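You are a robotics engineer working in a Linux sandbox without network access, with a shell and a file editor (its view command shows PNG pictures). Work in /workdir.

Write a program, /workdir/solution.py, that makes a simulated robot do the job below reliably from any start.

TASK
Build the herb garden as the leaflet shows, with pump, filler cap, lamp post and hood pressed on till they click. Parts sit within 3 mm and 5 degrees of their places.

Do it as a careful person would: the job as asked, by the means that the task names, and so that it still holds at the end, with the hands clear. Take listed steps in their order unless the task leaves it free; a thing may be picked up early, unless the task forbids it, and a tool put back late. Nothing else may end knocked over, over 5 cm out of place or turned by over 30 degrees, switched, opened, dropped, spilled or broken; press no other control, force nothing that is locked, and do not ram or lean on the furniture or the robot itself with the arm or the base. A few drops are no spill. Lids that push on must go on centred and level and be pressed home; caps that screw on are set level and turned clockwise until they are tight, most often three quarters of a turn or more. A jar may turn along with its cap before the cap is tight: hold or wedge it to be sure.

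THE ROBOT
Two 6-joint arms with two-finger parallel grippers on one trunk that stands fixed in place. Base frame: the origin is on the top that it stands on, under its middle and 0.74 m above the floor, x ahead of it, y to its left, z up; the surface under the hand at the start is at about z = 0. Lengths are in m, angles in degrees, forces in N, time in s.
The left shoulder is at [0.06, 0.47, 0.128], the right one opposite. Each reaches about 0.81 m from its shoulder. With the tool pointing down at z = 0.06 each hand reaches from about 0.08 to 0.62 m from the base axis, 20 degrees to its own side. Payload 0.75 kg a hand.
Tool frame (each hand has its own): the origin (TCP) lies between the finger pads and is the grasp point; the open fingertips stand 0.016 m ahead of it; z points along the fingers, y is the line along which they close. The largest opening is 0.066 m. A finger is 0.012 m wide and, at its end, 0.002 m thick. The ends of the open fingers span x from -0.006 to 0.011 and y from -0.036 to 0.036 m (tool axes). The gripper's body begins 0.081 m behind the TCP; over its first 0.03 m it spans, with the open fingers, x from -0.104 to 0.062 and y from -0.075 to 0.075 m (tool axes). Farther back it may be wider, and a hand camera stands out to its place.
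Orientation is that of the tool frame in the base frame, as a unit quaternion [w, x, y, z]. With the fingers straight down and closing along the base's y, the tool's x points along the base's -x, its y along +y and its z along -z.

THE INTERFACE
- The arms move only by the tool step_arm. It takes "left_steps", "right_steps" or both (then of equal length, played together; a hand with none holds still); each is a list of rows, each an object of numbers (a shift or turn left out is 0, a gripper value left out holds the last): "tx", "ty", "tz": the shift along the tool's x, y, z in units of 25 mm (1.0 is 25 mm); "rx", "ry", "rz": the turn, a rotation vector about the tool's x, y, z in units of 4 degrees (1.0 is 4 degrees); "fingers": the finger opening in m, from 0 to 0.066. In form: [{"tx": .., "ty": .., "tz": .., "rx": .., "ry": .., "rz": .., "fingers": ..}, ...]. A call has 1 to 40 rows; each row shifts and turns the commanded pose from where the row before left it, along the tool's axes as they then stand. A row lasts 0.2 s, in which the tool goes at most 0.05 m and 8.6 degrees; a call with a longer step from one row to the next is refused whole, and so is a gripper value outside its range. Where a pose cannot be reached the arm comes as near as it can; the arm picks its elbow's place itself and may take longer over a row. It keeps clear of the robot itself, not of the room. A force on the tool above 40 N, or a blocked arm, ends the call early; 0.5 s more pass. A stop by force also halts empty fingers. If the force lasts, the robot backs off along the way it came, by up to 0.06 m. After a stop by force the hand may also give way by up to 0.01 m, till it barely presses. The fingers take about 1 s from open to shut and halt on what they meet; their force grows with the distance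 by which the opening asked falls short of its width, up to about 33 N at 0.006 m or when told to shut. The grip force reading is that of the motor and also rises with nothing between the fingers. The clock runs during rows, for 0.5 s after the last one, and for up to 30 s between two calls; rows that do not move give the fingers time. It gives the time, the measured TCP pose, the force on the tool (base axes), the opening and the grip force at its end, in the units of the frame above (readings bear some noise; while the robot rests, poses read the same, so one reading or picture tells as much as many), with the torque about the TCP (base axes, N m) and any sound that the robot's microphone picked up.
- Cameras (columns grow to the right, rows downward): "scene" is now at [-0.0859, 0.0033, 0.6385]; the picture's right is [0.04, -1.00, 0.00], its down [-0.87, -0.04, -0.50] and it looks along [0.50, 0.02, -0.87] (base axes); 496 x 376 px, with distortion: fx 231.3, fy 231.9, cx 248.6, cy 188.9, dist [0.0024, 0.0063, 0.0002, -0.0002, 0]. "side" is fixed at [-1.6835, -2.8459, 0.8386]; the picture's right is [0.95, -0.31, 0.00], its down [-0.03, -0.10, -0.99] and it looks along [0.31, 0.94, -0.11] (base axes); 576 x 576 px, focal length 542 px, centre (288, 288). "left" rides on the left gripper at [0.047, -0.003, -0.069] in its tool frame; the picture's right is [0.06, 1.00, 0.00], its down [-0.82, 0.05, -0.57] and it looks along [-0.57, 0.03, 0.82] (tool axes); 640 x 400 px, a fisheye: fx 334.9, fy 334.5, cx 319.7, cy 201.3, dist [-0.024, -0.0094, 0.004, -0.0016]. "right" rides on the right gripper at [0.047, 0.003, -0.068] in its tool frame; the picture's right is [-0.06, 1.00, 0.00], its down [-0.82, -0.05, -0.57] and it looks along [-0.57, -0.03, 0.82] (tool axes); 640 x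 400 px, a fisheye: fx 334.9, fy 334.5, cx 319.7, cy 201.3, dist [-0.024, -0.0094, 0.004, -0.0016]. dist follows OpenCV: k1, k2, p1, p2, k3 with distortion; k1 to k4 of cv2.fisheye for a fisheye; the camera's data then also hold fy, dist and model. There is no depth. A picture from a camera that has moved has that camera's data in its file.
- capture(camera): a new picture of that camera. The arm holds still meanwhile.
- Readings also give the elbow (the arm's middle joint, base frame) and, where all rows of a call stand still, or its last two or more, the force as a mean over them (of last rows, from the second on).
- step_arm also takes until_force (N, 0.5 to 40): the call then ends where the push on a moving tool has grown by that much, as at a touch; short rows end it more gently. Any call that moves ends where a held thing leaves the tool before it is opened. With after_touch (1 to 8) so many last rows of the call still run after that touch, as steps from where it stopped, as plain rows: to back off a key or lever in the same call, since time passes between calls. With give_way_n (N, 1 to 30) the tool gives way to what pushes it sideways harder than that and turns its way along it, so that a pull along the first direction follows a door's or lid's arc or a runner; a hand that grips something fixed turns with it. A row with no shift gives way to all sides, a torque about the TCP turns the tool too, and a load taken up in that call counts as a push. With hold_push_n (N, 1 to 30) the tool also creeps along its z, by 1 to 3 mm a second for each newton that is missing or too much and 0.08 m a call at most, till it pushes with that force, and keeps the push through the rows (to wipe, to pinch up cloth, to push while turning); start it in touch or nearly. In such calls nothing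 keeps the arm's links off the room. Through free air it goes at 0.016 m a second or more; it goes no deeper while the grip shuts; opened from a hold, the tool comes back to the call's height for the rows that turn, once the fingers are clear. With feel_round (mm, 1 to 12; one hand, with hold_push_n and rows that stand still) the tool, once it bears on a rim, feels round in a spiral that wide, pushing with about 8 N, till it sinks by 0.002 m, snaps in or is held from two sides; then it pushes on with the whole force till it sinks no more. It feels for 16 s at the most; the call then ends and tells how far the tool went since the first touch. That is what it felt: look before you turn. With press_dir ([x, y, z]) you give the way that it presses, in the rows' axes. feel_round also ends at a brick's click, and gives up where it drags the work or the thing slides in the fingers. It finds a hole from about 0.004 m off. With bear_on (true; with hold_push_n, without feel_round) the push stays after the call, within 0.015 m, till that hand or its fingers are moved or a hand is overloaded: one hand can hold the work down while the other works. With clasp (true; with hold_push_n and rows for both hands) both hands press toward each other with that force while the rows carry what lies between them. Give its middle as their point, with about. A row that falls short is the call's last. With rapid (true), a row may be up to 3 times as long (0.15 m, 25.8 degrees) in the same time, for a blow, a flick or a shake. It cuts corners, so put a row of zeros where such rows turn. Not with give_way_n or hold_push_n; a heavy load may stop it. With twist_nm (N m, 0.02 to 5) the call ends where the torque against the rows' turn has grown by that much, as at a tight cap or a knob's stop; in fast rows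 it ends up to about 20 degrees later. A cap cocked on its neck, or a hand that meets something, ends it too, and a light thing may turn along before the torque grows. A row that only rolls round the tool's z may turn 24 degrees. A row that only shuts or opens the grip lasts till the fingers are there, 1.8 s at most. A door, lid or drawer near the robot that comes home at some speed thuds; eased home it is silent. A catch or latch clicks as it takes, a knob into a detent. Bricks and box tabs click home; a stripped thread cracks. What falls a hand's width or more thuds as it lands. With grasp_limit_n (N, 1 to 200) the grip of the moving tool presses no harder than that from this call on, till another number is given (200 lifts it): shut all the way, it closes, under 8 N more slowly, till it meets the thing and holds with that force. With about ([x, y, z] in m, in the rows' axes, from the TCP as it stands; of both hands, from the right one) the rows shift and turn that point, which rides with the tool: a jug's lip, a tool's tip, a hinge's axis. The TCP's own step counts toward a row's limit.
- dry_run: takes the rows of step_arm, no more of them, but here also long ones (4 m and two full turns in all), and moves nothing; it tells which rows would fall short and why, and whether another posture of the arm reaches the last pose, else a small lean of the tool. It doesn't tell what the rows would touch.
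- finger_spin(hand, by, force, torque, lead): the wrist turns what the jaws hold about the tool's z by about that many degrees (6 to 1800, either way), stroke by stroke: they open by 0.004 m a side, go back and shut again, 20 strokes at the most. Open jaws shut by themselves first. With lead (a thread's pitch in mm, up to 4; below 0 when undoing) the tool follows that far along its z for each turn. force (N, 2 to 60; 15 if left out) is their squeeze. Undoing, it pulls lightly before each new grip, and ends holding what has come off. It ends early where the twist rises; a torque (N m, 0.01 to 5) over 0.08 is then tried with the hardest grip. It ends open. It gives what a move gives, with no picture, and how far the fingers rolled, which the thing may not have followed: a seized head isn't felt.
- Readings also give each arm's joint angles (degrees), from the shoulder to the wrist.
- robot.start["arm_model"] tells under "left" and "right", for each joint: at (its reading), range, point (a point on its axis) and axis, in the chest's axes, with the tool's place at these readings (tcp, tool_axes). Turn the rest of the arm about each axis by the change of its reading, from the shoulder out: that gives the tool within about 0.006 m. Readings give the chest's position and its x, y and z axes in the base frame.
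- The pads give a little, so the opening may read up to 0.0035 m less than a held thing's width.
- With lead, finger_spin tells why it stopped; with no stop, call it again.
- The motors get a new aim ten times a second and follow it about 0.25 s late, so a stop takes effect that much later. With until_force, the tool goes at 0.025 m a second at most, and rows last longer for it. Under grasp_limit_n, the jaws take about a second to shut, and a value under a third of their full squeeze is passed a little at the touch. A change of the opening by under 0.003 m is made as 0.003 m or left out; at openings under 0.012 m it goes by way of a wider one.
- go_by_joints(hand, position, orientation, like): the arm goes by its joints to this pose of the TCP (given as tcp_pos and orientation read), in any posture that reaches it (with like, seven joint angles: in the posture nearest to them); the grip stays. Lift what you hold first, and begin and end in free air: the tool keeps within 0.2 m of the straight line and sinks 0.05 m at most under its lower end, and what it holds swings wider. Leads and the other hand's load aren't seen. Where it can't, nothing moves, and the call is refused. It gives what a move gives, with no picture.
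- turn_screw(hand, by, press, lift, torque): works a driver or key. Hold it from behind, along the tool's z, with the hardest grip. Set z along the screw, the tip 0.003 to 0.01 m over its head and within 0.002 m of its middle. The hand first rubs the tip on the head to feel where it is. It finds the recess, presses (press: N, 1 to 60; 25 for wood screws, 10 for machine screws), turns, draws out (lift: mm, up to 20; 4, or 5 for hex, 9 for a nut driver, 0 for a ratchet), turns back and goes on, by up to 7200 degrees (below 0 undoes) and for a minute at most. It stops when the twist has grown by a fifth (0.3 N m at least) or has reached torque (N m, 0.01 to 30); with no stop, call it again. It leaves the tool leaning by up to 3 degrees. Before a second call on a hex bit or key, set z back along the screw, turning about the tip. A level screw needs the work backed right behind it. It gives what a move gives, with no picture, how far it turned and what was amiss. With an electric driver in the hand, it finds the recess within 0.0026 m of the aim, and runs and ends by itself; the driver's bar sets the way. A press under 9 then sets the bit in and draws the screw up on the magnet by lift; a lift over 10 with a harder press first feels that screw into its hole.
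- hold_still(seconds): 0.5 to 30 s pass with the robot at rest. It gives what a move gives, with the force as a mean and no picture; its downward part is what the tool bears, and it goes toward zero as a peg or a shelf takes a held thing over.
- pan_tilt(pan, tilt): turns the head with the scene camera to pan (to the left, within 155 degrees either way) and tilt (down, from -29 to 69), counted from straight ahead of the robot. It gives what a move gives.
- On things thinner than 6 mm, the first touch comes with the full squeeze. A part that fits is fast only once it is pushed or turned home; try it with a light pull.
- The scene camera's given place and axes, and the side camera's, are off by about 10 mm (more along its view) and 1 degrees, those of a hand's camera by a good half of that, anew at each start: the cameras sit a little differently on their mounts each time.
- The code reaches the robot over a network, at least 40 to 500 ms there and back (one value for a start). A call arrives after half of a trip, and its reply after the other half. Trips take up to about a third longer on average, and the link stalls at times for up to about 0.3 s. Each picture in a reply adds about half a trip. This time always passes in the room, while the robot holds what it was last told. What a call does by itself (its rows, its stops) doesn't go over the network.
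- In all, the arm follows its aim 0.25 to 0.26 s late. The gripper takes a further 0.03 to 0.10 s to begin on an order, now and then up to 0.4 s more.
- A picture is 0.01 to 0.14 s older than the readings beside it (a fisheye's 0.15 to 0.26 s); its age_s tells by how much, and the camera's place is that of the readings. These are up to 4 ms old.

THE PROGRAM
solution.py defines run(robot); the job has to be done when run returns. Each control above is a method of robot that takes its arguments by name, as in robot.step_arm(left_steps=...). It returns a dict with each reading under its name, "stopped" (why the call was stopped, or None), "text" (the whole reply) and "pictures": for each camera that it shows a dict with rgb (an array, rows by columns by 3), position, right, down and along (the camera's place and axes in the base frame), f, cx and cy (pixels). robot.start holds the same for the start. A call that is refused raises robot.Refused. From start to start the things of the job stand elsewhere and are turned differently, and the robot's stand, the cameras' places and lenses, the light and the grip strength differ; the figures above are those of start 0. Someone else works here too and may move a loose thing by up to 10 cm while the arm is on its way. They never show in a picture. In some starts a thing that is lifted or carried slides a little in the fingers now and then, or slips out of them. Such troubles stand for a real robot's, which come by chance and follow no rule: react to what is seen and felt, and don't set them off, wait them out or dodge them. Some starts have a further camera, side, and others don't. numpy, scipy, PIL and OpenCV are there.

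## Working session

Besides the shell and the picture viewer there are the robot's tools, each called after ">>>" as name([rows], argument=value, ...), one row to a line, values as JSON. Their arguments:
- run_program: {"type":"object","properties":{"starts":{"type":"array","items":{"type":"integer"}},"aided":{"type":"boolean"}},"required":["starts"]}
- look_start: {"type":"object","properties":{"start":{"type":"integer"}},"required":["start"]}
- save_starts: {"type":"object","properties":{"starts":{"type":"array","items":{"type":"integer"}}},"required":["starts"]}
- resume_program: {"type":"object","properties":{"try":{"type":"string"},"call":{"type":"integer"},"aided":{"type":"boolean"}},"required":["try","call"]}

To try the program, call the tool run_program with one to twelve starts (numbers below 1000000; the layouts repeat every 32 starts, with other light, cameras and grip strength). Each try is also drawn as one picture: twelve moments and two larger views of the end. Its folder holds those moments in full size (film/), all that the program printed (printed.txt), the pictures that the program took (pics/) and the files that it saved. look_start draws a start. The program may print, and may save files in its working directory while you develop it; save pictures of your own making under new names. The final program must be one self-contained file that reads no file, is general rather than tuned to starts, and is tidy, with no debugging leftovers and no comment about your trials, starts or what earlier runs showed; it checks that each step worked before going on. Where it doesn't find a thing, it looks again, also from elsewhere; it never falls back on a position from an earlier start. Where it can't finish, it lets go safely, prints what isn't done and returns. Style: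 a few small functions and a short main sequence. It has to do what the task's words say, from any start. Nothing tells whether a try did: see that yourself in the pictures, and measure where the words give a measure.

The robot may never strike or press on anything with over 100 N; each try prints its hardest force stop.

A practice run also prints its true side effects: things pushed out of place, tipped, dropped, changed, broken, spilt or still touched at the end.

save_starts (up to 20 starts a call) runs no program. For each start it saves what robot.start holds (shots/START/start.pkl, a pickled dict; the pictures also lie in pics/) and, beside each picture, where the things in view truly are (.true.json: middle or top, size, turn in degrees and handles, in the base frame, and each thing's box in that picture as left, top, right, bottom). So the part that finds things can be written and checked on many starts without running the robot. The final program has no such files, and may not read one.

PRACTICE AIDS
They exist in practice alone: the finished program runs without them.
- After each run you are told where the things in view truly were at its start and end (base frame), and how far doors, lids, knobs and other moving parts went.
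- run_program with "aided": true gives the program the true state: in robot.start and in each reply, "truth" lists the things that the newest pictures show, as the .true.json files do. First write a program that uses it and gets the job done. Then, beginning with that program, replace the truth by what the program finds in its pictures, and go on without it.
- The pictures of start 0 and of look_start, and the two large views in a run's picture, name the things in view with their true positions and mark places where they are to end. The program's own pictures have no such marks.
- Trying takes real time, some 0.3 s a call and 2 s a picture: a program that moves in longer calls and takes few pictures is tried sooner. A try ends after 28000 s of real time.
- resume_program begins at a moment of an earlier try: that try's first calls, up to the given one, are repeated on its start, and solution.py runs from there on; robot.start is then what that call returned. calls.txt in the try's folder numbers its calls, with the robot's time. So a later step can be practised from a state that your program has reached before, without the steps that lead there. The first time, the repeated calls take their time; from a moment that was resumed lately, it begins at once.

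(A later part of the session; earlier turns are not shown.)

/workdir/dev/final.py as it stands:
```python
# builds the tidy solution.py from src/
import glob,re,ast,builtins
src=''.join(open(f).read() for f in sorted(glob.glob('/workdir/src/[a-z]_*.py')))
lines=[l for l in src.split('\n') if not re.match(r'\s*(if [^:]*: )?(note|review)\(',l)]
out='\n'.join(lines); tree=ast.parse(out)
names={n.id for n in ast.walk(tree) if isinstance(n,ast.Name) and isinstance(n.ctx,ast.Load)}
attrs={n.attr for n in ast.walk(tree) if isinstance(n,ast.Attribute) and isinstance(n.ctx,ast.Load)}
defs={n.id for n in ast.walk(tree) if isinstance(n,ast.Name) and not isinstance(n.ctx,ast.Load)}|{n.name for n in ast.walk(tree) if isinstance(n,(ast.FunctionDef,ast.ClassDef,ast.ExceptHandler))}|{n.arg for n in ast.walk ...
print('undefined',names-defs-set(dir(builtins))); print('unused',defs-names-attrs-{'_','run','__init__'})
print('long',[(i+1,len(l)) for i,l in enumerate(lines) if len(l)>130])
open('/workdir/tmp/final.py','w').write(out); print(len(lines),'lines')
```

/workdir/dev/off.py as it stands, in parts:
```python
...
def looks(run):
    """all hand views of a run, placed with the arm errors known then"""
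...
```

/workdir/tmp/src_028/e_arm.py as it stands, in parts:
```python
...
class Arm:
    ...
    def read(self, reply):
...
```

```bash
cd /workdir; for r in runs/029_*; do echo -n "${r##*start}:$(grep -c 'heard: snap' $r/log.txt) "; done; echo; grep -B8 'TROUBLE the left arm' runs/029_start19[78]/log.txt | grep -E '=====|gripped' | cut -c1-150; python dev/final.py; cp tmp/final.py solution.py; cp solution.py tmp/solution_030.py; diff tmp/solution_028.py solution.py; grep -nE 'note\(|review\(|truth|open\(' solution.py
```

```text
188:2 189:4 190:4 191:4 192:4 193:4 194:4 195:4 196:4 197:4 198:4 199:4 
runs/029_start197/log.txt- 294  585.5 ===== rest pot from [ 79.24 210.66  24.54] tilt 179.48 left 4.43 tilt 78.0 [465.74 375.65  31.07] leans 60.52 44
runs/029_start197/log.txt- 302  611.5 gripped 32.6 33.0 [-0.16 -0.01 -1.04]
runs/029_start198/log.txt- 249  475.8 ===== pot 56 drop 0.0 from [303.79 387.2   42.01] tilt 1.75 left 1.84 leans 1.75 0.08
runs/029_start198/log.txt- 255  489.5 gripped 44.8 47.0 [-0.5   0.16 -1.37]
undefined set()
unused {None}
long []
1922 lines
997a998
> PERCH = 0.11  # Above this height a part may rest on the pots or the domes.
1140a1142,1149
> def right_way_up(kind, T, views, others):
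>     """This pose of a tapered part, or the one turned end for end if that clearly fits better."""
>     wide, flipped = (16, 12, 8, 5, 3, 2), look_alikes(kind, T)[1]
>     now = max((fit_part(kind, T, views, others, 3, 6, reaches) for reaches in ((3, 2), wide)), key=merit)
>     over = fit_part(kind, flipped, views, others, 3, 6, wide)
>     return over.pose if over.share > max(0.55, now.share + 0.05) and merit(over) > 1.1 * merit(now) else T
> 
> 
1144c1153
<         return T
---
>         return right_way_up(kind, T, views, others) if kind in ('plug', 'dome') else T
1231c1240,1241
<             guesses = dropped(kind, [T for _, T in found[tried]] + at_rest(kind, found[0][1]), things)
---
>             floating = [T for _, T in found[tried]]
>             guesses = dropped(kind, floating + at_rest(kind, found[0][1]), things) + floating * int(spot[2] > PERCH)
1237c1247
<     part = best[1].share > 0.5 and Thing(best[0], best[1].pose)
---
>     part = best[1].share > 0.5 and best[1].count > 100 and Thing(best[0], best[1].pose)
1742a1753,1754
>     if not seat.force:
>         arm.settle(shift(z=arm.short_of(T)) @ T, 0.0004, 0.003)
```

>>> run_program(starts=[200,201,202,203,204,205,206,207,208,209,210,220])

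```text
start 200: the program ran to its end; ended at 1347 s after 692 calls; force stops 0; side effects: none; picture: runs/030_start200/film.png
truly, at the start (base frame, m): level float middle [0.411, 0.299, 0.06], turned -90.0 degrees; pot deck middle [0.44, -0.001, 0.033], turned -90.0 degrees; net pot middle [0.236, 0.219, 0.042], turned -90.0 degrees; seed plug middle [0.36, 0.463, 0.013], turned -178.0 degrees; seedling dome middle [0.093, -0.182, 0.026], turned 73.0 degrees; net pot middle [0.312, 0.368, 0.042], turned -87.0 degrees; seed plug middle [0.15, 0.228, 0.013], turned 74.0 degrees; seedling dome middle [0.305, -0.211, 0.036], turned -90.0 degrees; net pot middle [0.375, 0.206, 0.042], turned 108.0 degrees; seed plug middle [0.389, 0.336, 0.045], turned -6.0 degrees; seedling dome middle [0.387, -0.211, 0.036], turned -90.0 degrees; net pot middle [0.321, 0.299, 0.042], turned -90.0 degrees; seed plug middle [0.156, 0.349, 0.013], turned -56.0 degrees; seedling dome middle [0.469, -0.211, 0.036], turned -90.0 degrees; water pump middle [0.482, 0.201, 0.031], turned 63.0 degrees; filler cap middle [0.493, 0.281, 0.023], turned -7.0 degrees
truly, at the end (base frame, m): level float middle [0.213, 0.0, 0.066], turned -33.0 degrees; pot deck middle [0.256, -0.001, 0.1], turned -90.0 degrees; net pot middle [0.257, -0.119, 0.081], turned -43.0 degrees; seed plug middle [0.255, 0.055, 0.088], turned 89.0 degrees; seedling dome middle [0.257, -0.119, 0.115], turned 171.0 degrees; net pot middle [0.255, 0.116, 0.081], turned -154.0 degrees; seed plug middle [0.256, -0.056, 0.088], turned 77.0 degrees; seedling dome middle [0.255, 0.117, 0.115], turned -146.0 degrees; net pot middle [0.256, -0.057, 0.081], turned 179.0 degrees; seed plug middle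 [0.257, -0.118, 0.088], turned 31.0 degrees; seedling dome middle [0.255, 0.055, 0.115], turned 8.0 degrees; net pot middle [0.256, 0.055, 0.081], turned -38.0 degrees; seed plug middle [0.256, 0.117, 0.088], turned 0.0 degrees; seedling dome middle [0.256, -0.057, 0.115], turned -10.0 degrees; filler cap middle [0.256, -0.001, 0.113], turned -61.0 degrees; lamp post middle [0.332, 0.0, 0.191], turned 91.0 degrees
The herb garden is built.

start 201: the program ran to its end; ended at 1201 s after 585 calls; force stops 0; side effects: none; picture: runs/030_start201/film.png
truly, at the start (base frame, m): level float middle [0.411, 0.299, 0.06], turned -90.0 degrees; pot deck middle [0.44, -0.001, 0.033], turned -90.0 degrees; net pot middle [0.199, 0.257, 0.042], turned 73.0 degrees; seed plug middle [0.19, 0.324, 0.045], turned 132.0 degrees; seedling dome middle [0.223, -0.211, 0.036], turned -90.0 degrees; net pot middle [0.273, 0.293, 0.042], turned 15.0 degrees; seed plug middle [0.484, 0.322, 0.045], turned 54.0 degrees; seedling dome middle [0.305, -0.211, 0.036], turned -90.0 degrees; net pot middle [0.391, 0.201, 0.042], turned 80.0 degrees; seed plug middle [0.336, 0.284, 0.045], turned 148.0 degrees; seedling dome middle [0.387, -0.211, 0.036], turned -90.0 degrees; net pot middle [0.299, 0.361, 0.042], turned -84.0 degrees; seed plug middle [0.483, 0.412, 0.045], turned -57.0 degrees; seedling dome middle [0.469, -0.211, 0.036], turned -90.0 degrees; water pump middle [0.381, 0.367, 0.031], turned 151.0 degrees; filler cap middle [0.474, 0.259, 0.023], turned -90.0 degrees
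truly, at the end (base frame, m): level float middle [0.213, -0.001, 0.066], turned -68.0 degrees; pot deck middle [0.257, -0.001, 0.1], turned -90.0 degrees; net pot middle [0.256, -0.057, 0.081], turned -103.0 degrees; seed plug middle [0.255, -0.057, 0.088], turned -125.0 degrees; seedling dome middle [0.257, 0.116, 0.115], turned -96.0 degrees; net pot middle [0.256, 0.055, 0.081], turned 107.0 degrees; seed plug middle [0.255, 0.055, 0.088], turned -11.0 degrees; seedling dome middle [0.256, 0.055, 0.115], turned -134.0 degrees; net pot middle [0.256, -0.119, 0.081], turned 145.0 degrees; seed plug middle [0.257, -0.119, 0.088], turned -89.0 degrees; seedling dome middle [0.256, -0.057, 0.115], turned 46.0 degrees; net pot middle [0.257, 0.117, 0.081], turned -120.0 degrees; seed plug middle [0.256, 0.117, 0.088], turned -168.0 degrees; seedling dome middle [0.257, -0.119, 0.115], turned -7.0 degrees; filler cap middle [0.257, -0.001, 0.113], turned -122.0 degrees; lamp post middle [0.332, -0.001, 0.191], turned 90.0 degrees
The herb garden is built.

start 202: the program ran to its end; ended at 1138 s after 640 calls; force stops 0; side effects: none; picture: runs/030_start202/film.png
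truly, at the start (base frame, m): level float middle [0.411, 0.349, 0.06], turned -90.0 degrees; pot deck middle [0.44, 0.049, 0.033], turned -90.0 degrees; net pot middle [0.2, 0.276, 0.042], turned -89.0 degrees; seed plug middle [0.322, 0.51, 0.013], turned -8.0 degrees; seedling dome middle [0.194, -0.156, 0.036], turned 10.0 degrees; net pot middle [0.208, 0.392, 0.042], turned 113.0 degrees; seed plug middle [0.313, 0.408, 0.045], turned -133.0 degrees; seedling dome middle [0.305, -0.161, 0.036], turned -90.0 degrees; net pot middle [0.39, 0.266, 0.042], turned -126.0 degrees; seed plug middle [0.384, 0.407, 0.045], turned 44.0 degrees; seedling dome middle [0.244, -0.313, 0.036], turned 81.0 degrees; net pot middle [0.318, 0.34, 0.042], turned -2.0 degrees; seed plug middle [0.217, 0.46, 0.045], turned -91.0 degrees; seedling dome middle [0.469, -0.161, 0.036], turned -90.0 degrees; water pump middle [0.493, 0.243, 0.031], turned -179.0 degrees; filler cap middle [0.46, 0.345, 0.023], turned 0.0 degrees
truly, at the end (base frame, m): pot deck middle [0.255, 0.05, 0.1], turned -90.0 degrees; net pot middle [0.255, -0.069, 0.081], turned -39.0 degrees; seed plug middle [0.256, 0.166, 0.088], turned 180.0 degrees; seedling dome middle [0.255, 0.166, 0.115], turned -39.0 degrees; net pot middle [0.255, 0.167, 0.081], turned 135.0 degrees; seed plug middle [0.255, -0.07, 0.088], turned -152.0 degrees; seedling dome middle [0.255, 0.104, 0.115], turned -139.0 degrees; net pot middle [0.256, -0.007, 0.081], turned -76.0 degrees; seed plug middle [0.256, -0.006, 0.088], turned -37.0 degrees; seedling dome middle [0.255, -0.069, 0.115], turned 175.0 degrees; net pot middle [0.255, 0.105, 0.081], turned -14.0 degrees; seed plug middle [0.256, 0.104, 0.088], turned 80.0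 degrees; seedling dome middle [0.256, -0.007, 0.115], turned 16.0 degrees; filler cap middle [0.255, 0.05, 0.113], turned -122.0 degrees; lamp post middle [0.332, 0.051, 0.191], turned 90.0 degrees; lamp hood middle [0.287, 0.052, 0.31], turned -90.0 degrees
Trying again: the pot is not to be seen where it was
The herb garden is built.

start 203: the program ran to its end; ended at 1119 s after 588 calls; force stops 0; side effects: none; picture: runs/030_start203/film.png
truly, at the start (base frame, m): level float middle [0.411, 0.299, 0.06], turned -90.0 degrees; pot deck middle [0.44, -0.001, 0.033], turned -90.0 degrees; net pot middle [0.158, 0.251, 0.019], turned 109.0 degrees; seed plug middle [0.257, 0.425, 0.045], turned -4.0 degrees; seedling dome middle [0.223, -0.211, 0.036], turned -90.0 degrees; net pot middle [0.376, 0.374, 0.042], turned 34.0 degrees; seed plug middle [0.195, 0.306, 0.045], turned -66.0 degrees; seedling dome middle [0.305, -0.211, 0.036], turned -90.0 degrees; net pot middle [0.188, 0.371, 0.042], turned 52.0 degrees; seed plug middle [0.451, 0.462, 0.013], turned 164.0 degrees; seedling dome middle [0.387, -0.211, 0.036], turned -90.0 degrees; net pot middle [0.298, 0.362, 0.042], turned 47.0 degrees; seed plug middle [0.364, 0.243, 0.045], turned -98.0 degrees; seedling dome middle [0.469, -0.211, 0.036], turned -90.0 degrees; water pump middle [0.478, 0.319, 0.031], turned 94.0 degrees; filler cap middle [0.423, 0.208, 0.023], turned -140.0 degrees
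truly, at the end (base frame, m): level float middle [0.213, 0.0, 0.066], turned -60.0 degrees; pot deck middle [0.256, 0.0, 0.1], turned -90.0 degrees; net pot middle [0.256, 0.117, 0.081], turned -177.0 degrees; seed plug middle [0.256, 0.055, 0.088], turned -143.0 degrees; seedling dome middle [0.256, 0.117, 0.115], turned -105.0 degrees; net pot middle [0.256, 0.055, 0.081], turned 54.0 degrees; seed plug middle [0.257, -0.057, 0.088], turned 60.0 degrees; seedling dome middle [0.256, 0.055, 0.115], turned -155.0 degrees; net pot middle [0.256, -0.057, 0.081], turned -173.0 degrees; seed plug middle [0.257, 0.117, 0.088], turned -119.0 degrees; seedling dome middle [0.257, -0.057, 0.115], turned 64.0 degrees; net pot middle [0.256, -0.119, 0.081], turned 122.0 degrees; seed plug middle [0.255, -0.12, 0.088], turned -17.0 degrees; seedling dome middle [0.256, -0.12, 0.115], turned -38.0 degrees; water pump middle [0.271, -0.001, 0.045], turned -89.0 degrees; filler cap middle [0.256, 0.0, 0.113], turned -148.0 degrees
The herb garden is built.

start 204: the program ran to its end; ended at 1191 s after 601 calls; force stops 0; side effects: none; picture: runs/030_start204/film.png
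truly, at the start (base frame, m): level float middle [0.411, 0.299, 0.06], turned -90.0 degrees; pot deck middle [0.44, -0.001, 0.033], turned -90.0 degrees; net pot middle [0.404, 0.243, 0.042], turned 114.0 degrees; seed plug middle [0.249, 0.418, 0.045], turned -42.0 degrees; seedling dome middle [0.223, -0.211, 0.036], turned -90.0 degrees; net pot middle [0.249, 0.263, 0.042], turned -5.0 degrees; seed plug middle [0.452, 0.373, 0.045], turned 151.0 degrees; seedling dome middle [0.305, -0.211, 0.036], turned -90.0 degrees; net pot middle [0.21, 0.335, 0.042], turned 36.0 degrees; seed plug middle [0.357, 0.422, 0.045], turned 125.0 degrees; seedling dome middle [0.387, -0.211, 0.036], turned -90.0 degrees; net pot middle [0.379, 0.354, 0.042], turned 96.0 degrees; seed plug middle [0.544, 0.412, 0.013], turned 98.0 degrees; seedling dome middle [0.469, -0.211, 0.036], turned -90.0 degrees; water pump middle [0.48, 0.19, 0.031], turned -172.0 degrees; filler cap middle [0.497, 0.29, 0.023], turned 139.0 degrees
truly, at the end (base frame, m): level float middle [0.213, -0.001, 0.066], turned -56.0 degrees; pot deck middle [0.256, -0.001, 0.1], turned -90.0 degrees; net pot middle [0.255, -0.057, 0.081], turned 165.0 degrees; seed plug middle [0.255, -0.057, 0.088], turned 121.0 degrees; seedling dome middle [0.256, 0.117, 0.115], turned -108.0 degrees; net pot middle [0.256, -0.119, 0.081], turned -145.0 degrees; seed plug middle [0.256, -0.117, 0.088], turned -176.0 degrees; seedling dome middle [0.255, 0.055, 0.115], turned -145.0 degrees; net pot middle [0.255, 0.054, 0.081], turned 127.0 degrees; seed plug middle [0.255, 0.055, 0.088], turned 41.0 degrees; seedling dome middle [0.255, -0.057, 0.115], turned -158.0 degrees; net pot middle [0.255, 0.116, 0.081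], turned 70.0 degrees; seed plug middle [0.256, 0.117, 0.088], turned -31.0 degrees; seedling dome middle [0.256, -0.119, 0.115], turned -26.0 degrees; filler cap middle [0.256, -0.001, 0.113], turned -56.0 degrees; lamp post middle [0.332, -0.001, 0.191], turned 89.0 degrees
Trying again: the deck is not to be seen where it was
The herb garden is built.

start 205: the program ran to its end; ended at 1232 s after 602 calls; force stops 0; side effects: none; picture: runs/030_start205/film.png
truly, at the start (base frame, m): level float middle [0.411, 0.299, 0.06], turned -90.0 degrees; pot deck middle [0.44, -0.001, 0.033], turned -90.0 degrees; net pot middle [0.258, 0.204, 0.042], turned -10.0 degrees; seed plug middle [0.212, 0.361, 0.045], turned 24.0 degrees; seedling dome middle [0.223, -0.211, 0.036], turned -90.0 degrees; net pot middle [0.256, 0.291, 0.042], turned -123.0 degrees; seed plug middle [0.214, 0.42, 0.045], turned 159.0 degrees; seedling dome middle [0.305, -0.211, 0.036], turned -90.0 degrees; net pot middle [0.321, 0.219, 0.042], turned -90.0 degrees; seed plug middle [0.445, 0.463, 0.013], turned -2.0 degrees; seedling dome middle [0.387, -0.211, 0.036], turned -90.0 degrees; net pot middle [0.37, 0.367, 0.042], turned -91.0 degrees; seed plug middle [0.453, 0.332, 0.045], turned -115.0 degrees; seedling dome middle [0.469, -0.211, 0.036], turned -90.0 degrees; water pump middle [0.287, 0.38, 0.031], turned -82.0 degrees; filler cap middle [0.368, 0.296, 0.023], turned -7.0 degrees
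truly, at the end (base frame, m): level float middle [0.213, -0.001, 0.066], turned -96.0 degrees; pot deck middle [0.256, 0.0, 0.1], turned -90.0 degrees; net pot middle [0.256, -0.118, 0.081], turned 47.0 degrees; seed plug middle [0.256, -0.118, 0.088], turned -135.0 degrees; seedling dome middle [0.256, 0.117, 0.115], turned -114.0 degrees; net pot middle [0.256, 0.055, 0.081], turned -155.0 degrees; seed plug middle [0.255, 0.056, 0.088], turned -2.0 degrees; seedling dome middle [0.256, 0.054, 0.115], turned -162.0 degrees; net pot middle [0.256, -0.056, 0.081], turned -46.0 degrees; seed plug middle [0.257, 0.117, 0.088], turned -180.0 degrees; seedling dome middle [0.256, -0.057, 0.115], turned -144.0 degrees; net pot middle [0.256, 0.117, 0.081], turned -73.0 degrees; seed plug middle [0.256, -0.057, 0.088], turned -8.0 degrees; seedling dome middle [0.256, -0.119, 0.115], turned -25.0 degrees; filler cap middle [0.256, 0.0, 0.113], turned 143.0 degrees; lamp post middle [0.332, -0.001, 0.191], turned 90.0 degrees
The herb garden is built.

start 206: the program ran to its end; ended at 1287 s after 586 calls; force stops 0; side effects: none; picture: runs/030_start206/film.png
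truly, at the start (base frame, m): level float middle [0.411, 0.299, 0.06], turned -90.0 degrees; pot deck middle [0.431, 0.061, 0.033], turned -91.0 degrees; net pot middle [0.236, 0.219, 0.042], turned -90.0 degrees; seed plug middle [0.311, 0.426, 0.045], turned -79.0 degrees; seedling dome middle [0.223, -0.211, 0.036], turned -90.0 degrees; net pot middle [0.216, 0.348, 0.042], turned 77.0 degrees; seed plug middle [0.36, 0.291, 0.045], turned 158.0 degrees; seedling dome middle [0.305, -0.211, 0.036], turned -90.0 degrees; net pot middle [0.306, 0.197, 0.042], turned -97.0 degrees; seed plug middle [0.31, 0.368, 0.045], turned 123.0 degrees; seedling dome middle [0.387, -0.211, 0.036], turned -90.0 degrees; net pot middle [0.469, 0.458, 0.02], turned -11.0 degrees; seed plug middle [0.481, 0.353, 0.045], turned -59.0 degrees; seedling dome middle [0.469, -0.211, 0.036], turned -90.0 degrees; water pump middle [0.5, 0.418, 0.031], turned -5.0 degrees; filler cap middle [0.5, 0.278, 0.023], turned -88.0 degrees
truly, at the end (base frame, m): level float middle [0.212, 0.0, 0.066], turned -95.0 degrees; pot deck middle [0.256, 0.0, 0.1], turned -90.0 degrees; net pot middle [0.256, -0.057, 0.081], turned -63.0 degrees; seed plug middle [0.256, 0.116, 0.088], turned -127.0 degrees; seedling dome middle [0.256, 0.116, 0.115], turned -111.0 degrees; net pot middle [0.257, 0.055, 0.081], turned 163.0 degrees; seed plug middle [0.255, -0.118, 0.088], turned -134.0 degrees; seedling dome middle [0.256, 0.055, 0.115], turned -129.0 degrees; net pot middle [0.256, -0.119, 0.081], turned -42.0 degrees; seed plug middle [0.256, -0.058, 0.088], turned -16.0 degrees; seedling dome middle [0.256, -0.057, 0.115], turned 8.0 degrees; net pot middle [0.256, 0.117, 0.081], turned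 128.0 degrees; seed plug middle [0.256, 0.054, 0.088], turned -54.0 degrees; seedling dome middle [0.256, -0.119, 0.115], turned -38.0 degrees; filler cap middle [0.256, 0.0, 0.113], turned 73.0 degrees; lamp post middle [0.331, -0.001, 0.191], turned 90.0 degrees
Trying again: the pot is not to be seen where it was
The herb garden is built.

start 207: the program ran to its end; ended at 1081 s after 584 calls; force stops 0; side effects: none; picture: runs/030_start207/film.png
truly, at the start (base frame, m): level float middle [0.411, 0.299, 0.06], turned -90.0 degrees; pot deck middle [0.44, -0.001, 0.033], turned -90.0 degrees; net pot middle [0.209, 0.402, 0.042], turned 6.0 degrees; seed plug middle [0.311, 0.231, 0.045], turned -80.0 degrees; seedling dome middle [0.223, -0.211, 0.036], turned -90.0 degrees; net pot middle [0.224, 0.291, 0.042], turned 82.0 degrees; seed plug middle [0.337, 0.374, 0.045], turned 25.0 degrees; seedling dome middle [0.305, -0.211, 0.036], turned -90.0 degrees; net pot middle [0.383, 0.231, 0.042], turned 9.0 degrees; seed plug middle [0.453, 0.193, 0.045], turned -38.0 degrees; seedling dome middle [0.394, -0.204, 0.036], turned -68.0 degrees; net pot middle [0.427, 0.357, 0.042], turned -22.0 degrees; seed plug middle [0.357, 0.463, 0.013], turned -163.0 degrees; seedling dome middle [0.469, -0.211, 0.036], turned -90.0 degrees; water pump middle [0.505, 0.402, 0.031], turned 42.0 degrees; filler cap middle [0.481, 0.278, 0.023], turned 21.0 degrees
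truly, at the end (base frame, m): level float middle [0.212, -0.001, 0.066], turned -60.0 degrees; pot deck middle [0.256, -0.001, 0.1], turned -90.0 degrees; net pot middle [0.257, 0.117, 0.081], turned 26.0 degrees; seed plug middle [0.256, -0.118, 0.088], turned -9.0 degrees; seedling dome middle [0.256, 0.116, 0.115], turned -127.0 degrees; net pot middle [0.256, -0.056, 0.081], turned -175.0 degrees; seed plug middle [0.256, 0.055, 0.088], turned -89.0 degrees; seedling dome middle [0.256, 0.055, 0.115], turned -123.0 degrees; net pot middle [0.256, -0.119, 0.081], turned 51.0 degrees; seed plug middle [0.256, -0.055, 0.088], turned -50.0 degrees; seedling dome middle [0.256, -0.057, 0.115], turned 79.0 degrees; net pot middle [0.256, 0.055, 0.081], turned -121.0 degrees; seed plug middle [0.256, 0.117, 0.088], turned 72.0 degrees; seedling dome middle [0.256, -0.119, 0.115], turned -13.0 degrees; filler cap middle [0.256, -0.001, 0.113], turned -26.0 degrees; lamp post middle [0.332, -0.001, 0.191], turned 89.0 degrees
The herb garden is built.

start 208: the program ran to its end; ended at 1227 s after 610 calls; force stops 0; side effects: none; picture: runs/030_start208/film.png
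truly, at the start (base frame, m): level float middle [0.411, 0.299, 0.06], turned -90.0 degrees; pot deck middle [0.44, -0.001, 0.033], turned -90.0 degrees; net pot middle [0.211, 0.211, 0.042], turned 124.0 degrees; seed plug middle [0.339, 0.349, 0.045], turned -26.0 degrees; seedling dome middle [0.223, -0.211, 0.036], turned -90.0 degrees; net pot middle [0.196, 0.29, 0.042], turned 119.0 degrees; seed plug middle [0.286, 0.356, 0.045], turned 8.0 degrees; seedling dome middle [0.305, -0.211, 0.036], turned -90.0 degrees; net pot middle [0.309, 0.203, 0.042], turned 132.0 degrees; seed plug middle [0.358, 0.291, 0.045], turned 151.0 degrees; seedling dome middle [0.387, -0.211, 0.036], turned -90.0 degrees; net pot middle [0.31, 0.418, 0.042], turned -21.0 degrees; seed plug middle [0.237, 0.384, 0.045], turned -138.0 degrees; seedling dome middle [0.469, -0.211, 0.036], turned -90.0 degrees; water pump middle [0.472, 0.316, 0.031], turned -14.0 degrees; filler cap middle [0.391, 0.22, 0.023], turned -172.0 degrees
truly, at the end (base frame, m): level float middle [0.213, -0.001, 0.066], turned -69.0 degrees; pot deck middle [0.255, -0.001, 0.1], turned -90.0 degrees; net pot middle [0.256, -0.057, 0.081], turned 150.0 degrees; seed plug middle [0.256, 0.055, 0.088], turned -106.0 degrees; seedling dome middle [0.255, 0.117, 0.115], turned -109.0 degrees; net pot middle [0.255, 0.054, 0.081], turned -123.0 degrees; seed plug middle [0.255, -0.057, 0.088], turned -179.0 degrees; seedling dome middle [0.256, 0.055, 0.115], turned -157.0 degrees; net pot middle [0.256, -0.118, 0.081], turned 175.0 degrees; seed plug middle [0.256, -0.117, 0.088], turned 1.0 degrees; seedling dome middle [0.256, -0.057, 0.115], turned -6.0 degrees; net pot middle [0.256, 0.117, 0.081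], turned -159.0 degrees; seed plug middle [0.256, 0.118, 0.088], turned -119.0 degrees; seedling dome middle [0.256, -0.119, 0.115], turned -15.0 degrees; water pump middle [0.271, -0.001, 0.045], turned 91.0 degrees; filler cap middle [0.255, -0.001, 0.113], turned 160.0 degrees
The herb garden is built.

start 209: the program ran to its end; ended at 1329 s after 646 calls; force stops 0; side effects: none; picture: runs/030_start209/film.png
truly, at the start (base frame, m): level float middle [0.411, 0.299, 0.06], turned -90.0 degrees; pot deck middle [0.44, -0.001, 0.033], turned -90.0 degrees; net pot middle [0.159, 0.172, 0.02], turned 92.0 degrees; seed plug middle [0.302, 0.393, 0.045], turned 121.0 degrees; seedling dome middle [0.223, -0.211, 0.036], turned -90.0 degrees; net pot middle [0.091, 0.294, 0.026], turned 63.0 degrees; seed plug middle [0.307, 0.308, 0.045], turned 92.0 degrees; seedling dome middle [0.305, -0.211, 0.036], turned -90.0 degrees; net pot middle [0.339, 0.195, 0.042], turned 177.0 degrees; seed plug middle [0.425, 0.418, 0.045], turned 66.0 degrees; seedling dome middle [0.387, -0.211, 0.036], turned -90.0 degrees; net pot middle [0.487, 0.197, 0.042], turned 20.0 degrees; seed plug middle [0.54, 0.358, 0.013], turned -94.0 degrees; seedling dome middle [0.469, -0.211, 0.036], turned -90.0 degrees; water pump middle [0.44, 0.35, 0.031], turned 155.0 degrees; filler cap middle [0.474, 0.259, 0.023], turned -90.0 degrees
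truly, at the end (base frame, m): level float middle [0.213, -0.001, 0.066], turned -68.0 degrees; pot deck middle [0.256, -0.001, 0.1], turned -90.0 degrees; net pot middle [0.256, 0.054, 0.081], turned 132.0 degrees; seed plug middle [0.256, -0.056, 0.088], turned -80.0 degrees; seedling dome middle [0.256, 0.117, 0.115], turned -91.0 degrees; net pot middle [0.256, 0.116, 0.081], turned -91.0 degrees; seed plug middle [0.255, -0.12, 0.088], turned 134.0 degrees; seedling dome middle [0.256, 0.055, 0.115], turned -156.0 degrees; net pot middle [0.255, -0.119, 0.081], turned -122.0 degrees; seed plug middle [0.256, 0.054, 0.088], turned -46.0 degrees; seedling dome middle [0.257, -0.056, 0.115], turned 34.0 degrees; net pot middle [0.257, -0.057, 0.081], turned -9.0 degrees; seed plug middle [0.256, 0.116, 0.088], turned 94.0 degrees; seedling dome middle [0.255, -0.118, 0.115], turned 69.0 degrees; water pump middle [0.271, -0.001, 0.045], turned -91.0 degrees; filler cap middle [0.256, -0.001, 0.113], turned -140.0 degrees
The herb garden is built.

start 210: the program ran to its end; ended at 1225 s after 650 calls; force stops 0; side effects: none; picture: runs/030_start210/film.png
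truly, at the start (base frame, m): level float middle [0.411, 0.299, 0.06], turned -90.0 degrees; pot deck middle [0.44, -0.001, 0.033], turned -90.0 degrees; net pot middle [0.252, 0.201, 0.042], turned 78.0 degrees; seed plug middle [0.271, 0.375, 0.045], turned 140.0 degrees; seedling dome middle [0.223, -0.211, 0.036], turned -90.0 degrees; net pot middle [0.204, 0.283, 0.042], turned -103.0 degrees; seed plug middle [0.425, 0.347, 0.045], turned 116.0 degrees; seedling dome middle [0.32, -0.198, 0.036], turned 178.0 degrees; net pot middle [0.334, 0.229, 0.042], turned 10.0 degrees; seed plug middle [0.49, 0.421, 0.045], turned 158.0 degrees; seedling dome middle [0.387, -0.211, 0.036], turned -90.0 degrees; net pot middle [0.298, 0.296, 0.042], turned -86.0 degrees; seed plug middle [0.372, 0.32, 0.045], turned -84.0 degrees; seedling dome middle [0.469, -0.211, 0.036], turned -90.0 degrees; water pump middle [0.327, 0.376, 0.031], turned -90.0 degrees; filler cap middle [0.49, 0.33, 0.023], turned 111.0 degrees
truly, at the end (base frame, m): level float middle [0.213, -0.001, 0.066], turned -74.0 degrees; pot deck middle [0.255, 0.0, 0.1], turned -90.0 degrees; net pot middle [0.256, -0.119, 0.081], turned 122.0 degrees; seed plug middle [0.256, -0.056, 0.088], turned -113.0 degrees; seedling dome middle [0.256, 0.055, 0.115], turned -138.0 degrees; net pot middle [0.256, 0.055, 0.081], turned -178.0 degrees; seed plug middle [0.256, 0.056, 0.088], turned 67.0 degrees; seedling dome middle [0.256, 0.117, 0.115], turned 104.0 degrees; net pot middle [0.256, -0.057, 0.081], turned -145.0 degrees; seed plug middle [0.255, 0.117, 0.088], turned -50.0 degrees; seedling dome middle [0.256, -0.057, 0.115], turned 55.0 degrees; net pot middle [0.255, 0.117, 0.081],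 turned -22.0 degrees; seed plug middle [0.257, -0.119, 0.088], turned 160.0 degrees; seedling dome middle [0.256, -0.119, 0.115], turned -52.0 degrees; filler cap middle [0.255, 0.0, 0.113], turned 6.0 degrees; lamp post middle [0.332, -0.001, 0.191], turned 90.0 degrees
The herb garden is built.

start 220: the program ran to its end; ended at 1409 s after 715 calls; force stops 0; side effects: none; picture: runs/030_start220/film.png
truly, at the start (base frame, m): level float middle [0.411, 0.299, 0.06], turned -90.0 degrees; pot deck middle [0.44, -0.001, 0.033], turned -90.0 degrees; net pot middle [0.398, 0.209, 0.042], turned -158.0 degrees; seed plug middle [0.453, 0.463, 0.013], turned 178.0 degrees; seedling dome middle [0.169, -0.307, 0.03], turned 177.0 degrees; net pot middle [0.222, 0.518, 0.026], turned -7.0 degrees; seed plug middle [0.325, 0.367, 0.045], turned -60.0 degrees; seedling dome middle [0.283, -0.367, 0.036], turned 50.0 degrees; net pot middle [0.208, 0.286, 0.042], turned 92.0 degrees; seed plug middle [0.335, 0.316, 0.045], turned -172.0 degrees; seedling dome middle [0.299, -0.209, 0.036], turned -93.0 degrees; net pot middle [0.316, 0.212, 0.042], turned 104.0 degrees; seed plug middle [0.453, 0.27, 0.045], turned -83.0 degrees; seedling dome middle [0.469, -0.211, 0.036], turned -90.0 degrees; water pump middle [0.32, 0.452, 0.019], turned -178.0 degrees; filler cap middle [0.55, 0.339, 0.007], turned -170.0 degrees
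truly, at the end (base frame, m): level float middle [0.214, -0.001, 0.066], turned -66.0 degrees; pot deck middle [0.256, -0.001, 0.1], turned -90.0 degrees; net pot middle [0.256, -0.057, 0.081], turned -99.0 degrees; seed plug middle [0.255, 0.116, 0.088], turned 68.0 degrees; seedling dome middle [0.257, -0.118, 0.115], turned 111.0 degrees; net pot middle [0.256, 0.116, 0.081], turned 27.0 degrees; seed plug middle [0.258, 0.055, 0.088], turned -173.0 degrees; seedling dome middle [0.256, -0.057, 0.115], turned -172.0 degrees; net pot middle [0.257, 0.055, 0.081], turned 164.0 degrees; seed plug middle [0.256, -0.056, 0.088], turned -20.0 degrees; seedling dome middle [0.256, 0.117, 0.115], turned -138.0 degrees; net pot middle [0.256, -0.119, 0.081], turned 87.0 degrees; seed plug middle [0.257, -0.119, 0.088], turned -53.0 degrees; seedling dome middle [0.257, 0.055, 0.115], turned -53.0 degrees; filler cap middle [0.256, -0.001, 0.113], turned 65.0 degrees; lamp post middle [0.332, -0.001, 0.191], turned 90.0 degrees
Trying again: the cap is not to be seen where it was
Trying again: the pot is not to be seen where it was
The herb garden is built.
```

```bash
cd /workdir; cat dev/ends.py; python dev/ends.py 4 '030_*'; ls runs/030_start200 runs/030_start200/film; grep -ciE 'thud' runs/030_*/calls.txt runs/030_*/printed.txt | grep -v ':0'; head -5 runs/030_start200/calls.txt | cut -c1-200
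```

```text
import sys,glob,cv2,numpy as np
ims=[]
for r in sys.argv[2:]:
    for d in sorted(glob.glob('/workdir/runs/'+r)):
        f=sorted(glob.glob(d+'/film/*'))
        im=cv2.imread(d+'/film.png'); h=im.shape[0]; f=[x for x in f if 'scene' in x] or f
        im=cv2.imread(f[-1]); im=im[20:330,40:460]; cv2.putText(im,d.split('/')[-1],(5,18),0,0.55,(0,255,255),2); ims.append(im)
c=int(sys.argv[1])
while len(ims)%c: ims.append(ims[0]*0)
cv2.imwrite('/workdir/tmp/b.png',np.vstack([np.hstack(ims[i:i+c]) for i in range(0,len(ims),c)]))
runs/030_start200:
calls.txt
film
film.png
pics
printed.txt
solution.py

runs/030_start200/film:
00_0s.png
01_35s.png
02_81s.png
03_128s.png
04_218s.png
05_323s.png
06_449s.png
07_619s.png
08_855s.png
09_1004s.png
10_1173s.png
11_1347s.png
1 3.3 s step_arm
2 7.7 s step_arm
3 8.9 s pan_tilt
4 9.1 s capture
5 14.9 s step_arm
```

View /workdir/tmp/b.png

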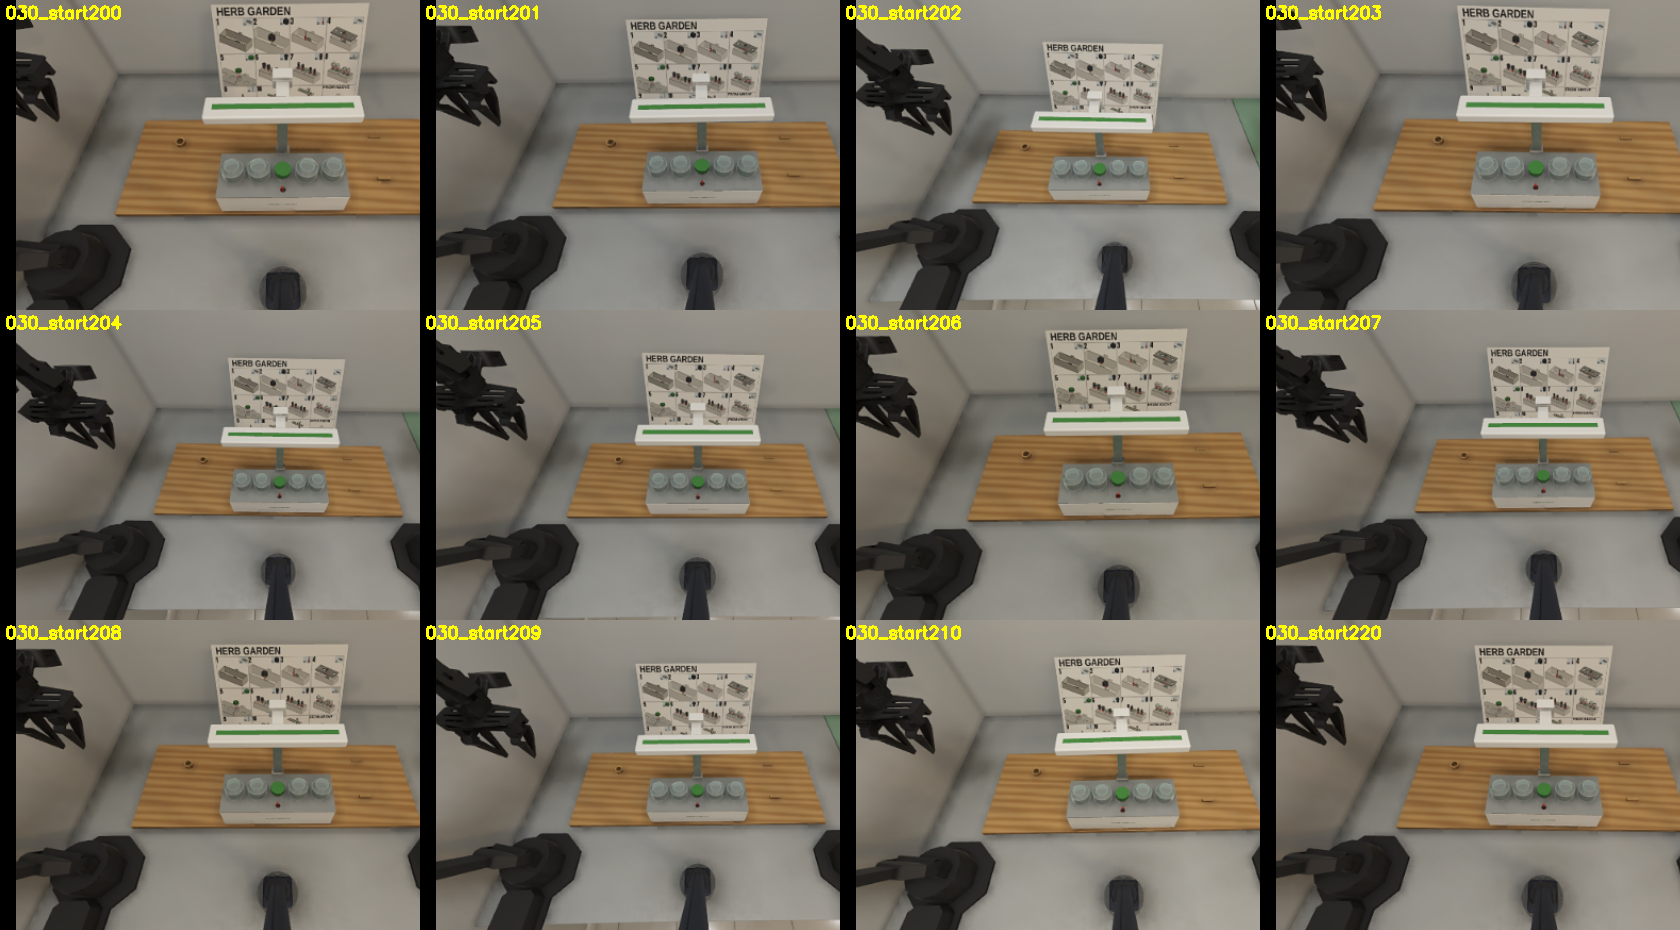

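```bash
cd /workdir; cat > dev/z18.py <<'EOF'
exec(open('/workdir/dev/off.py').read())
for pat in sys.argv[1:]:
 for run in sorted(glob.glob('/workdir/runs/'+pat)):
    name=run.split('/')[-1]; txt=open(run+'/log.txt').read(); s=int(run.split('start')[1])
    if 'DONE' not in txt: continue
    tank=np.array([.2557,-.0008+(.05 if s%32 in(7,10) else 0)]); last={}
    for n,d in sorted(looks(name).items()):
        for t in d['truth'] or []:
            if t['name'] in('lamp post','lamp hood','water pump') : last[t['name']]=t
    top=re.findall(r'post top ([\d.]+) \d+ \[([^\]]*)\]',txt)
    seg=txt.split('===== post')[-1].split('===== hood')[0]
    pr=re.findall(r'press ([\d.]+) \[([^\]]*)\]',seg)
    print(s,'top',top[-1][0],np.array(top[-1][1].split(),float)[[0,1,2,5]] if top else '','| press',pr[-1][0] if pr else '',np.array(pr[-1][1].split(),float) if pr else '',
      [(k.split()[1],(np.array(t['centre'][:2])-tank)*1000,t['centre'][2],t['yaw'],t['tilt']) for k,t in last.items() if t['centre'][2]>.15])
EOF
python dev/z18.py '025_*' '027_*' '029_*' | sed 's/array//g'
```

```text
140 top 0.79 [-0.64  1.2  -1.4   0.02] | press 18.0 [ 0.45  0.02 -3.73] []
141 top 0.86 [-0.27  0.69 -1.6  -0.11] | press 18.0 [0.82 0.09 0.61] []
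142 top 0.86 [ 1.67  0.5  -2.09  0.15] | press 12.0 [ 0.33 -0.13 -0.53] []
143 top 0.85 [ 0.32  1.06 -1.66  0.13] | press 18.0 [-0.06  0.04  0.06] []
144 top 0.96 [-0.54  2.4  -1.08  0.12] | press 18.0 [-0.04  0.95  0.49] []
146 top 0.76 [ 0.09  1.05 -1.74  0.04] | press 18.0 [-0.78  0.14  3.62] []
147 top 0.78 [ 0.62  0.89 -1.36  0.02] | press 18.0 [-0.25  0.23 -0.8 ] []
148 top 0.92 [-0.2   1.55 -1.83  0.19] | press 18.0 [-0.14  0.52  1.19] []
149 top 0.85 [ 1.16  1.73 -1.53 -0.1 ] | press 18.0 [ 0.41 -0.26 -1.15] []
150 top 0.96 [-0.11  1.27 -1.65  0.05] | press 18.0 [-1.08 -0.18  0.6 ] []
151 top 0.85 [ 0.1   1.49 -1.62  0.07] | press 12.0 [-0.47  0.09 -1.61] []
164 top 0.86 [ 0.47  1.17 -1.64 -0.16] | press 18.0 [0.07 0.29 0.02] []
165 top 0.93 [ 0.6   0.89 -1.84 -0.09] | press 18.0 [1.12 0.11 2.65] []
166 top 0.89 [-0.23  0.93 -1.55  0.21] | press 18.0 [ 0.14 -0.44 -0.89] []
167 top 0.81 [ 1.01  0.09 -0.58 -1.1 ] | press 18.0 [-0.11 -0.23  7.17] []
168 top 0.86 [-1.28  1.53 -1.15 -0.  ] | press 18.0 [-0.69  0.44 -2.07] []
169 top 0.89 [-0.68  1.14 -1.41 -0.18] | press 18.0 [ 0.04 -0.16 -1.75] []
170 top 0.81 [-0.52  1.32 -1.78  0.01] | press 12.0 [-0.3   0.    1.19] []
171 top 0.86 [-0.1   1.45 -1.61  0.04] | press 18.0 [-0.18  0.31 -0.36] []
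172 top 0.83 [ 0.45  0.82 -1.46 -0.03] | press 18.0 [ 0.4  -0.3  -1.54] []
173 top 0.9 [-0.95  1.61 -1.55 -0.06] | press 18.0 [ 0.08 -0.09 -0.75] []
174 top 0.71 [ 0.43  1.39 -1.25 -0.63] | press 18.0 [0.18 0.43 3.96] []
177 top 0.86 [ 0.64  1.45 -1.86  0.11] | press 18.0 [-0.19  0.41  0.83] []
189 top 0.85 [-0.28  1.14 -1.53 -0.29] | press 18.0 [0.54 0.08 1.59] []
190 top 0.82 [ 1.04  0.92 -1.84  0.23] | press 18.0 [-0.34  0.56  2.42] []
191 top 0.81 [ 0.11  1.67 -1.68  0.14] | press 18.0 [ 0.05  0.57 -0.11] []
192 top 0.81 [ 0.05  0.74 -1.27 -0.14] | press 18.0 [-0.07 -0.56  1.24] []
193 top 0.65 [ 0.97  0.46 -1.28  0.02] | press 18.0 [ 0.63  0.29 -1.57] []
194 top 0.9 [-0.54  1.09 -1.58  0.  ] | press 18.0 [-1.13 -0.56  2.48] []
195 top 0.86 [-0.5   1.46 -1.55  0.03] | press 18.0 [-0.01  0.15 -0.7 ] []
196 top 0.99 [-0.66  1.62 -1.4   0.17] | press 12.0 [-0.76 -0.25  0.5 ] []
197 top 0.86 [-0.29  2.62 -1.46  0.3 ] | press 12.0 [-0.36  0.87 -2.13] []
198 top 0.78 [ 0.08  2.16 -1.58 -0.04] | press 18.0 [ 0.37 -0.29 -0.77] []
199 top 0.82 [-1.14  1.1  -1.31  0.12] | press 12.0 [ 0.46 -0.09  4.  ] []
```

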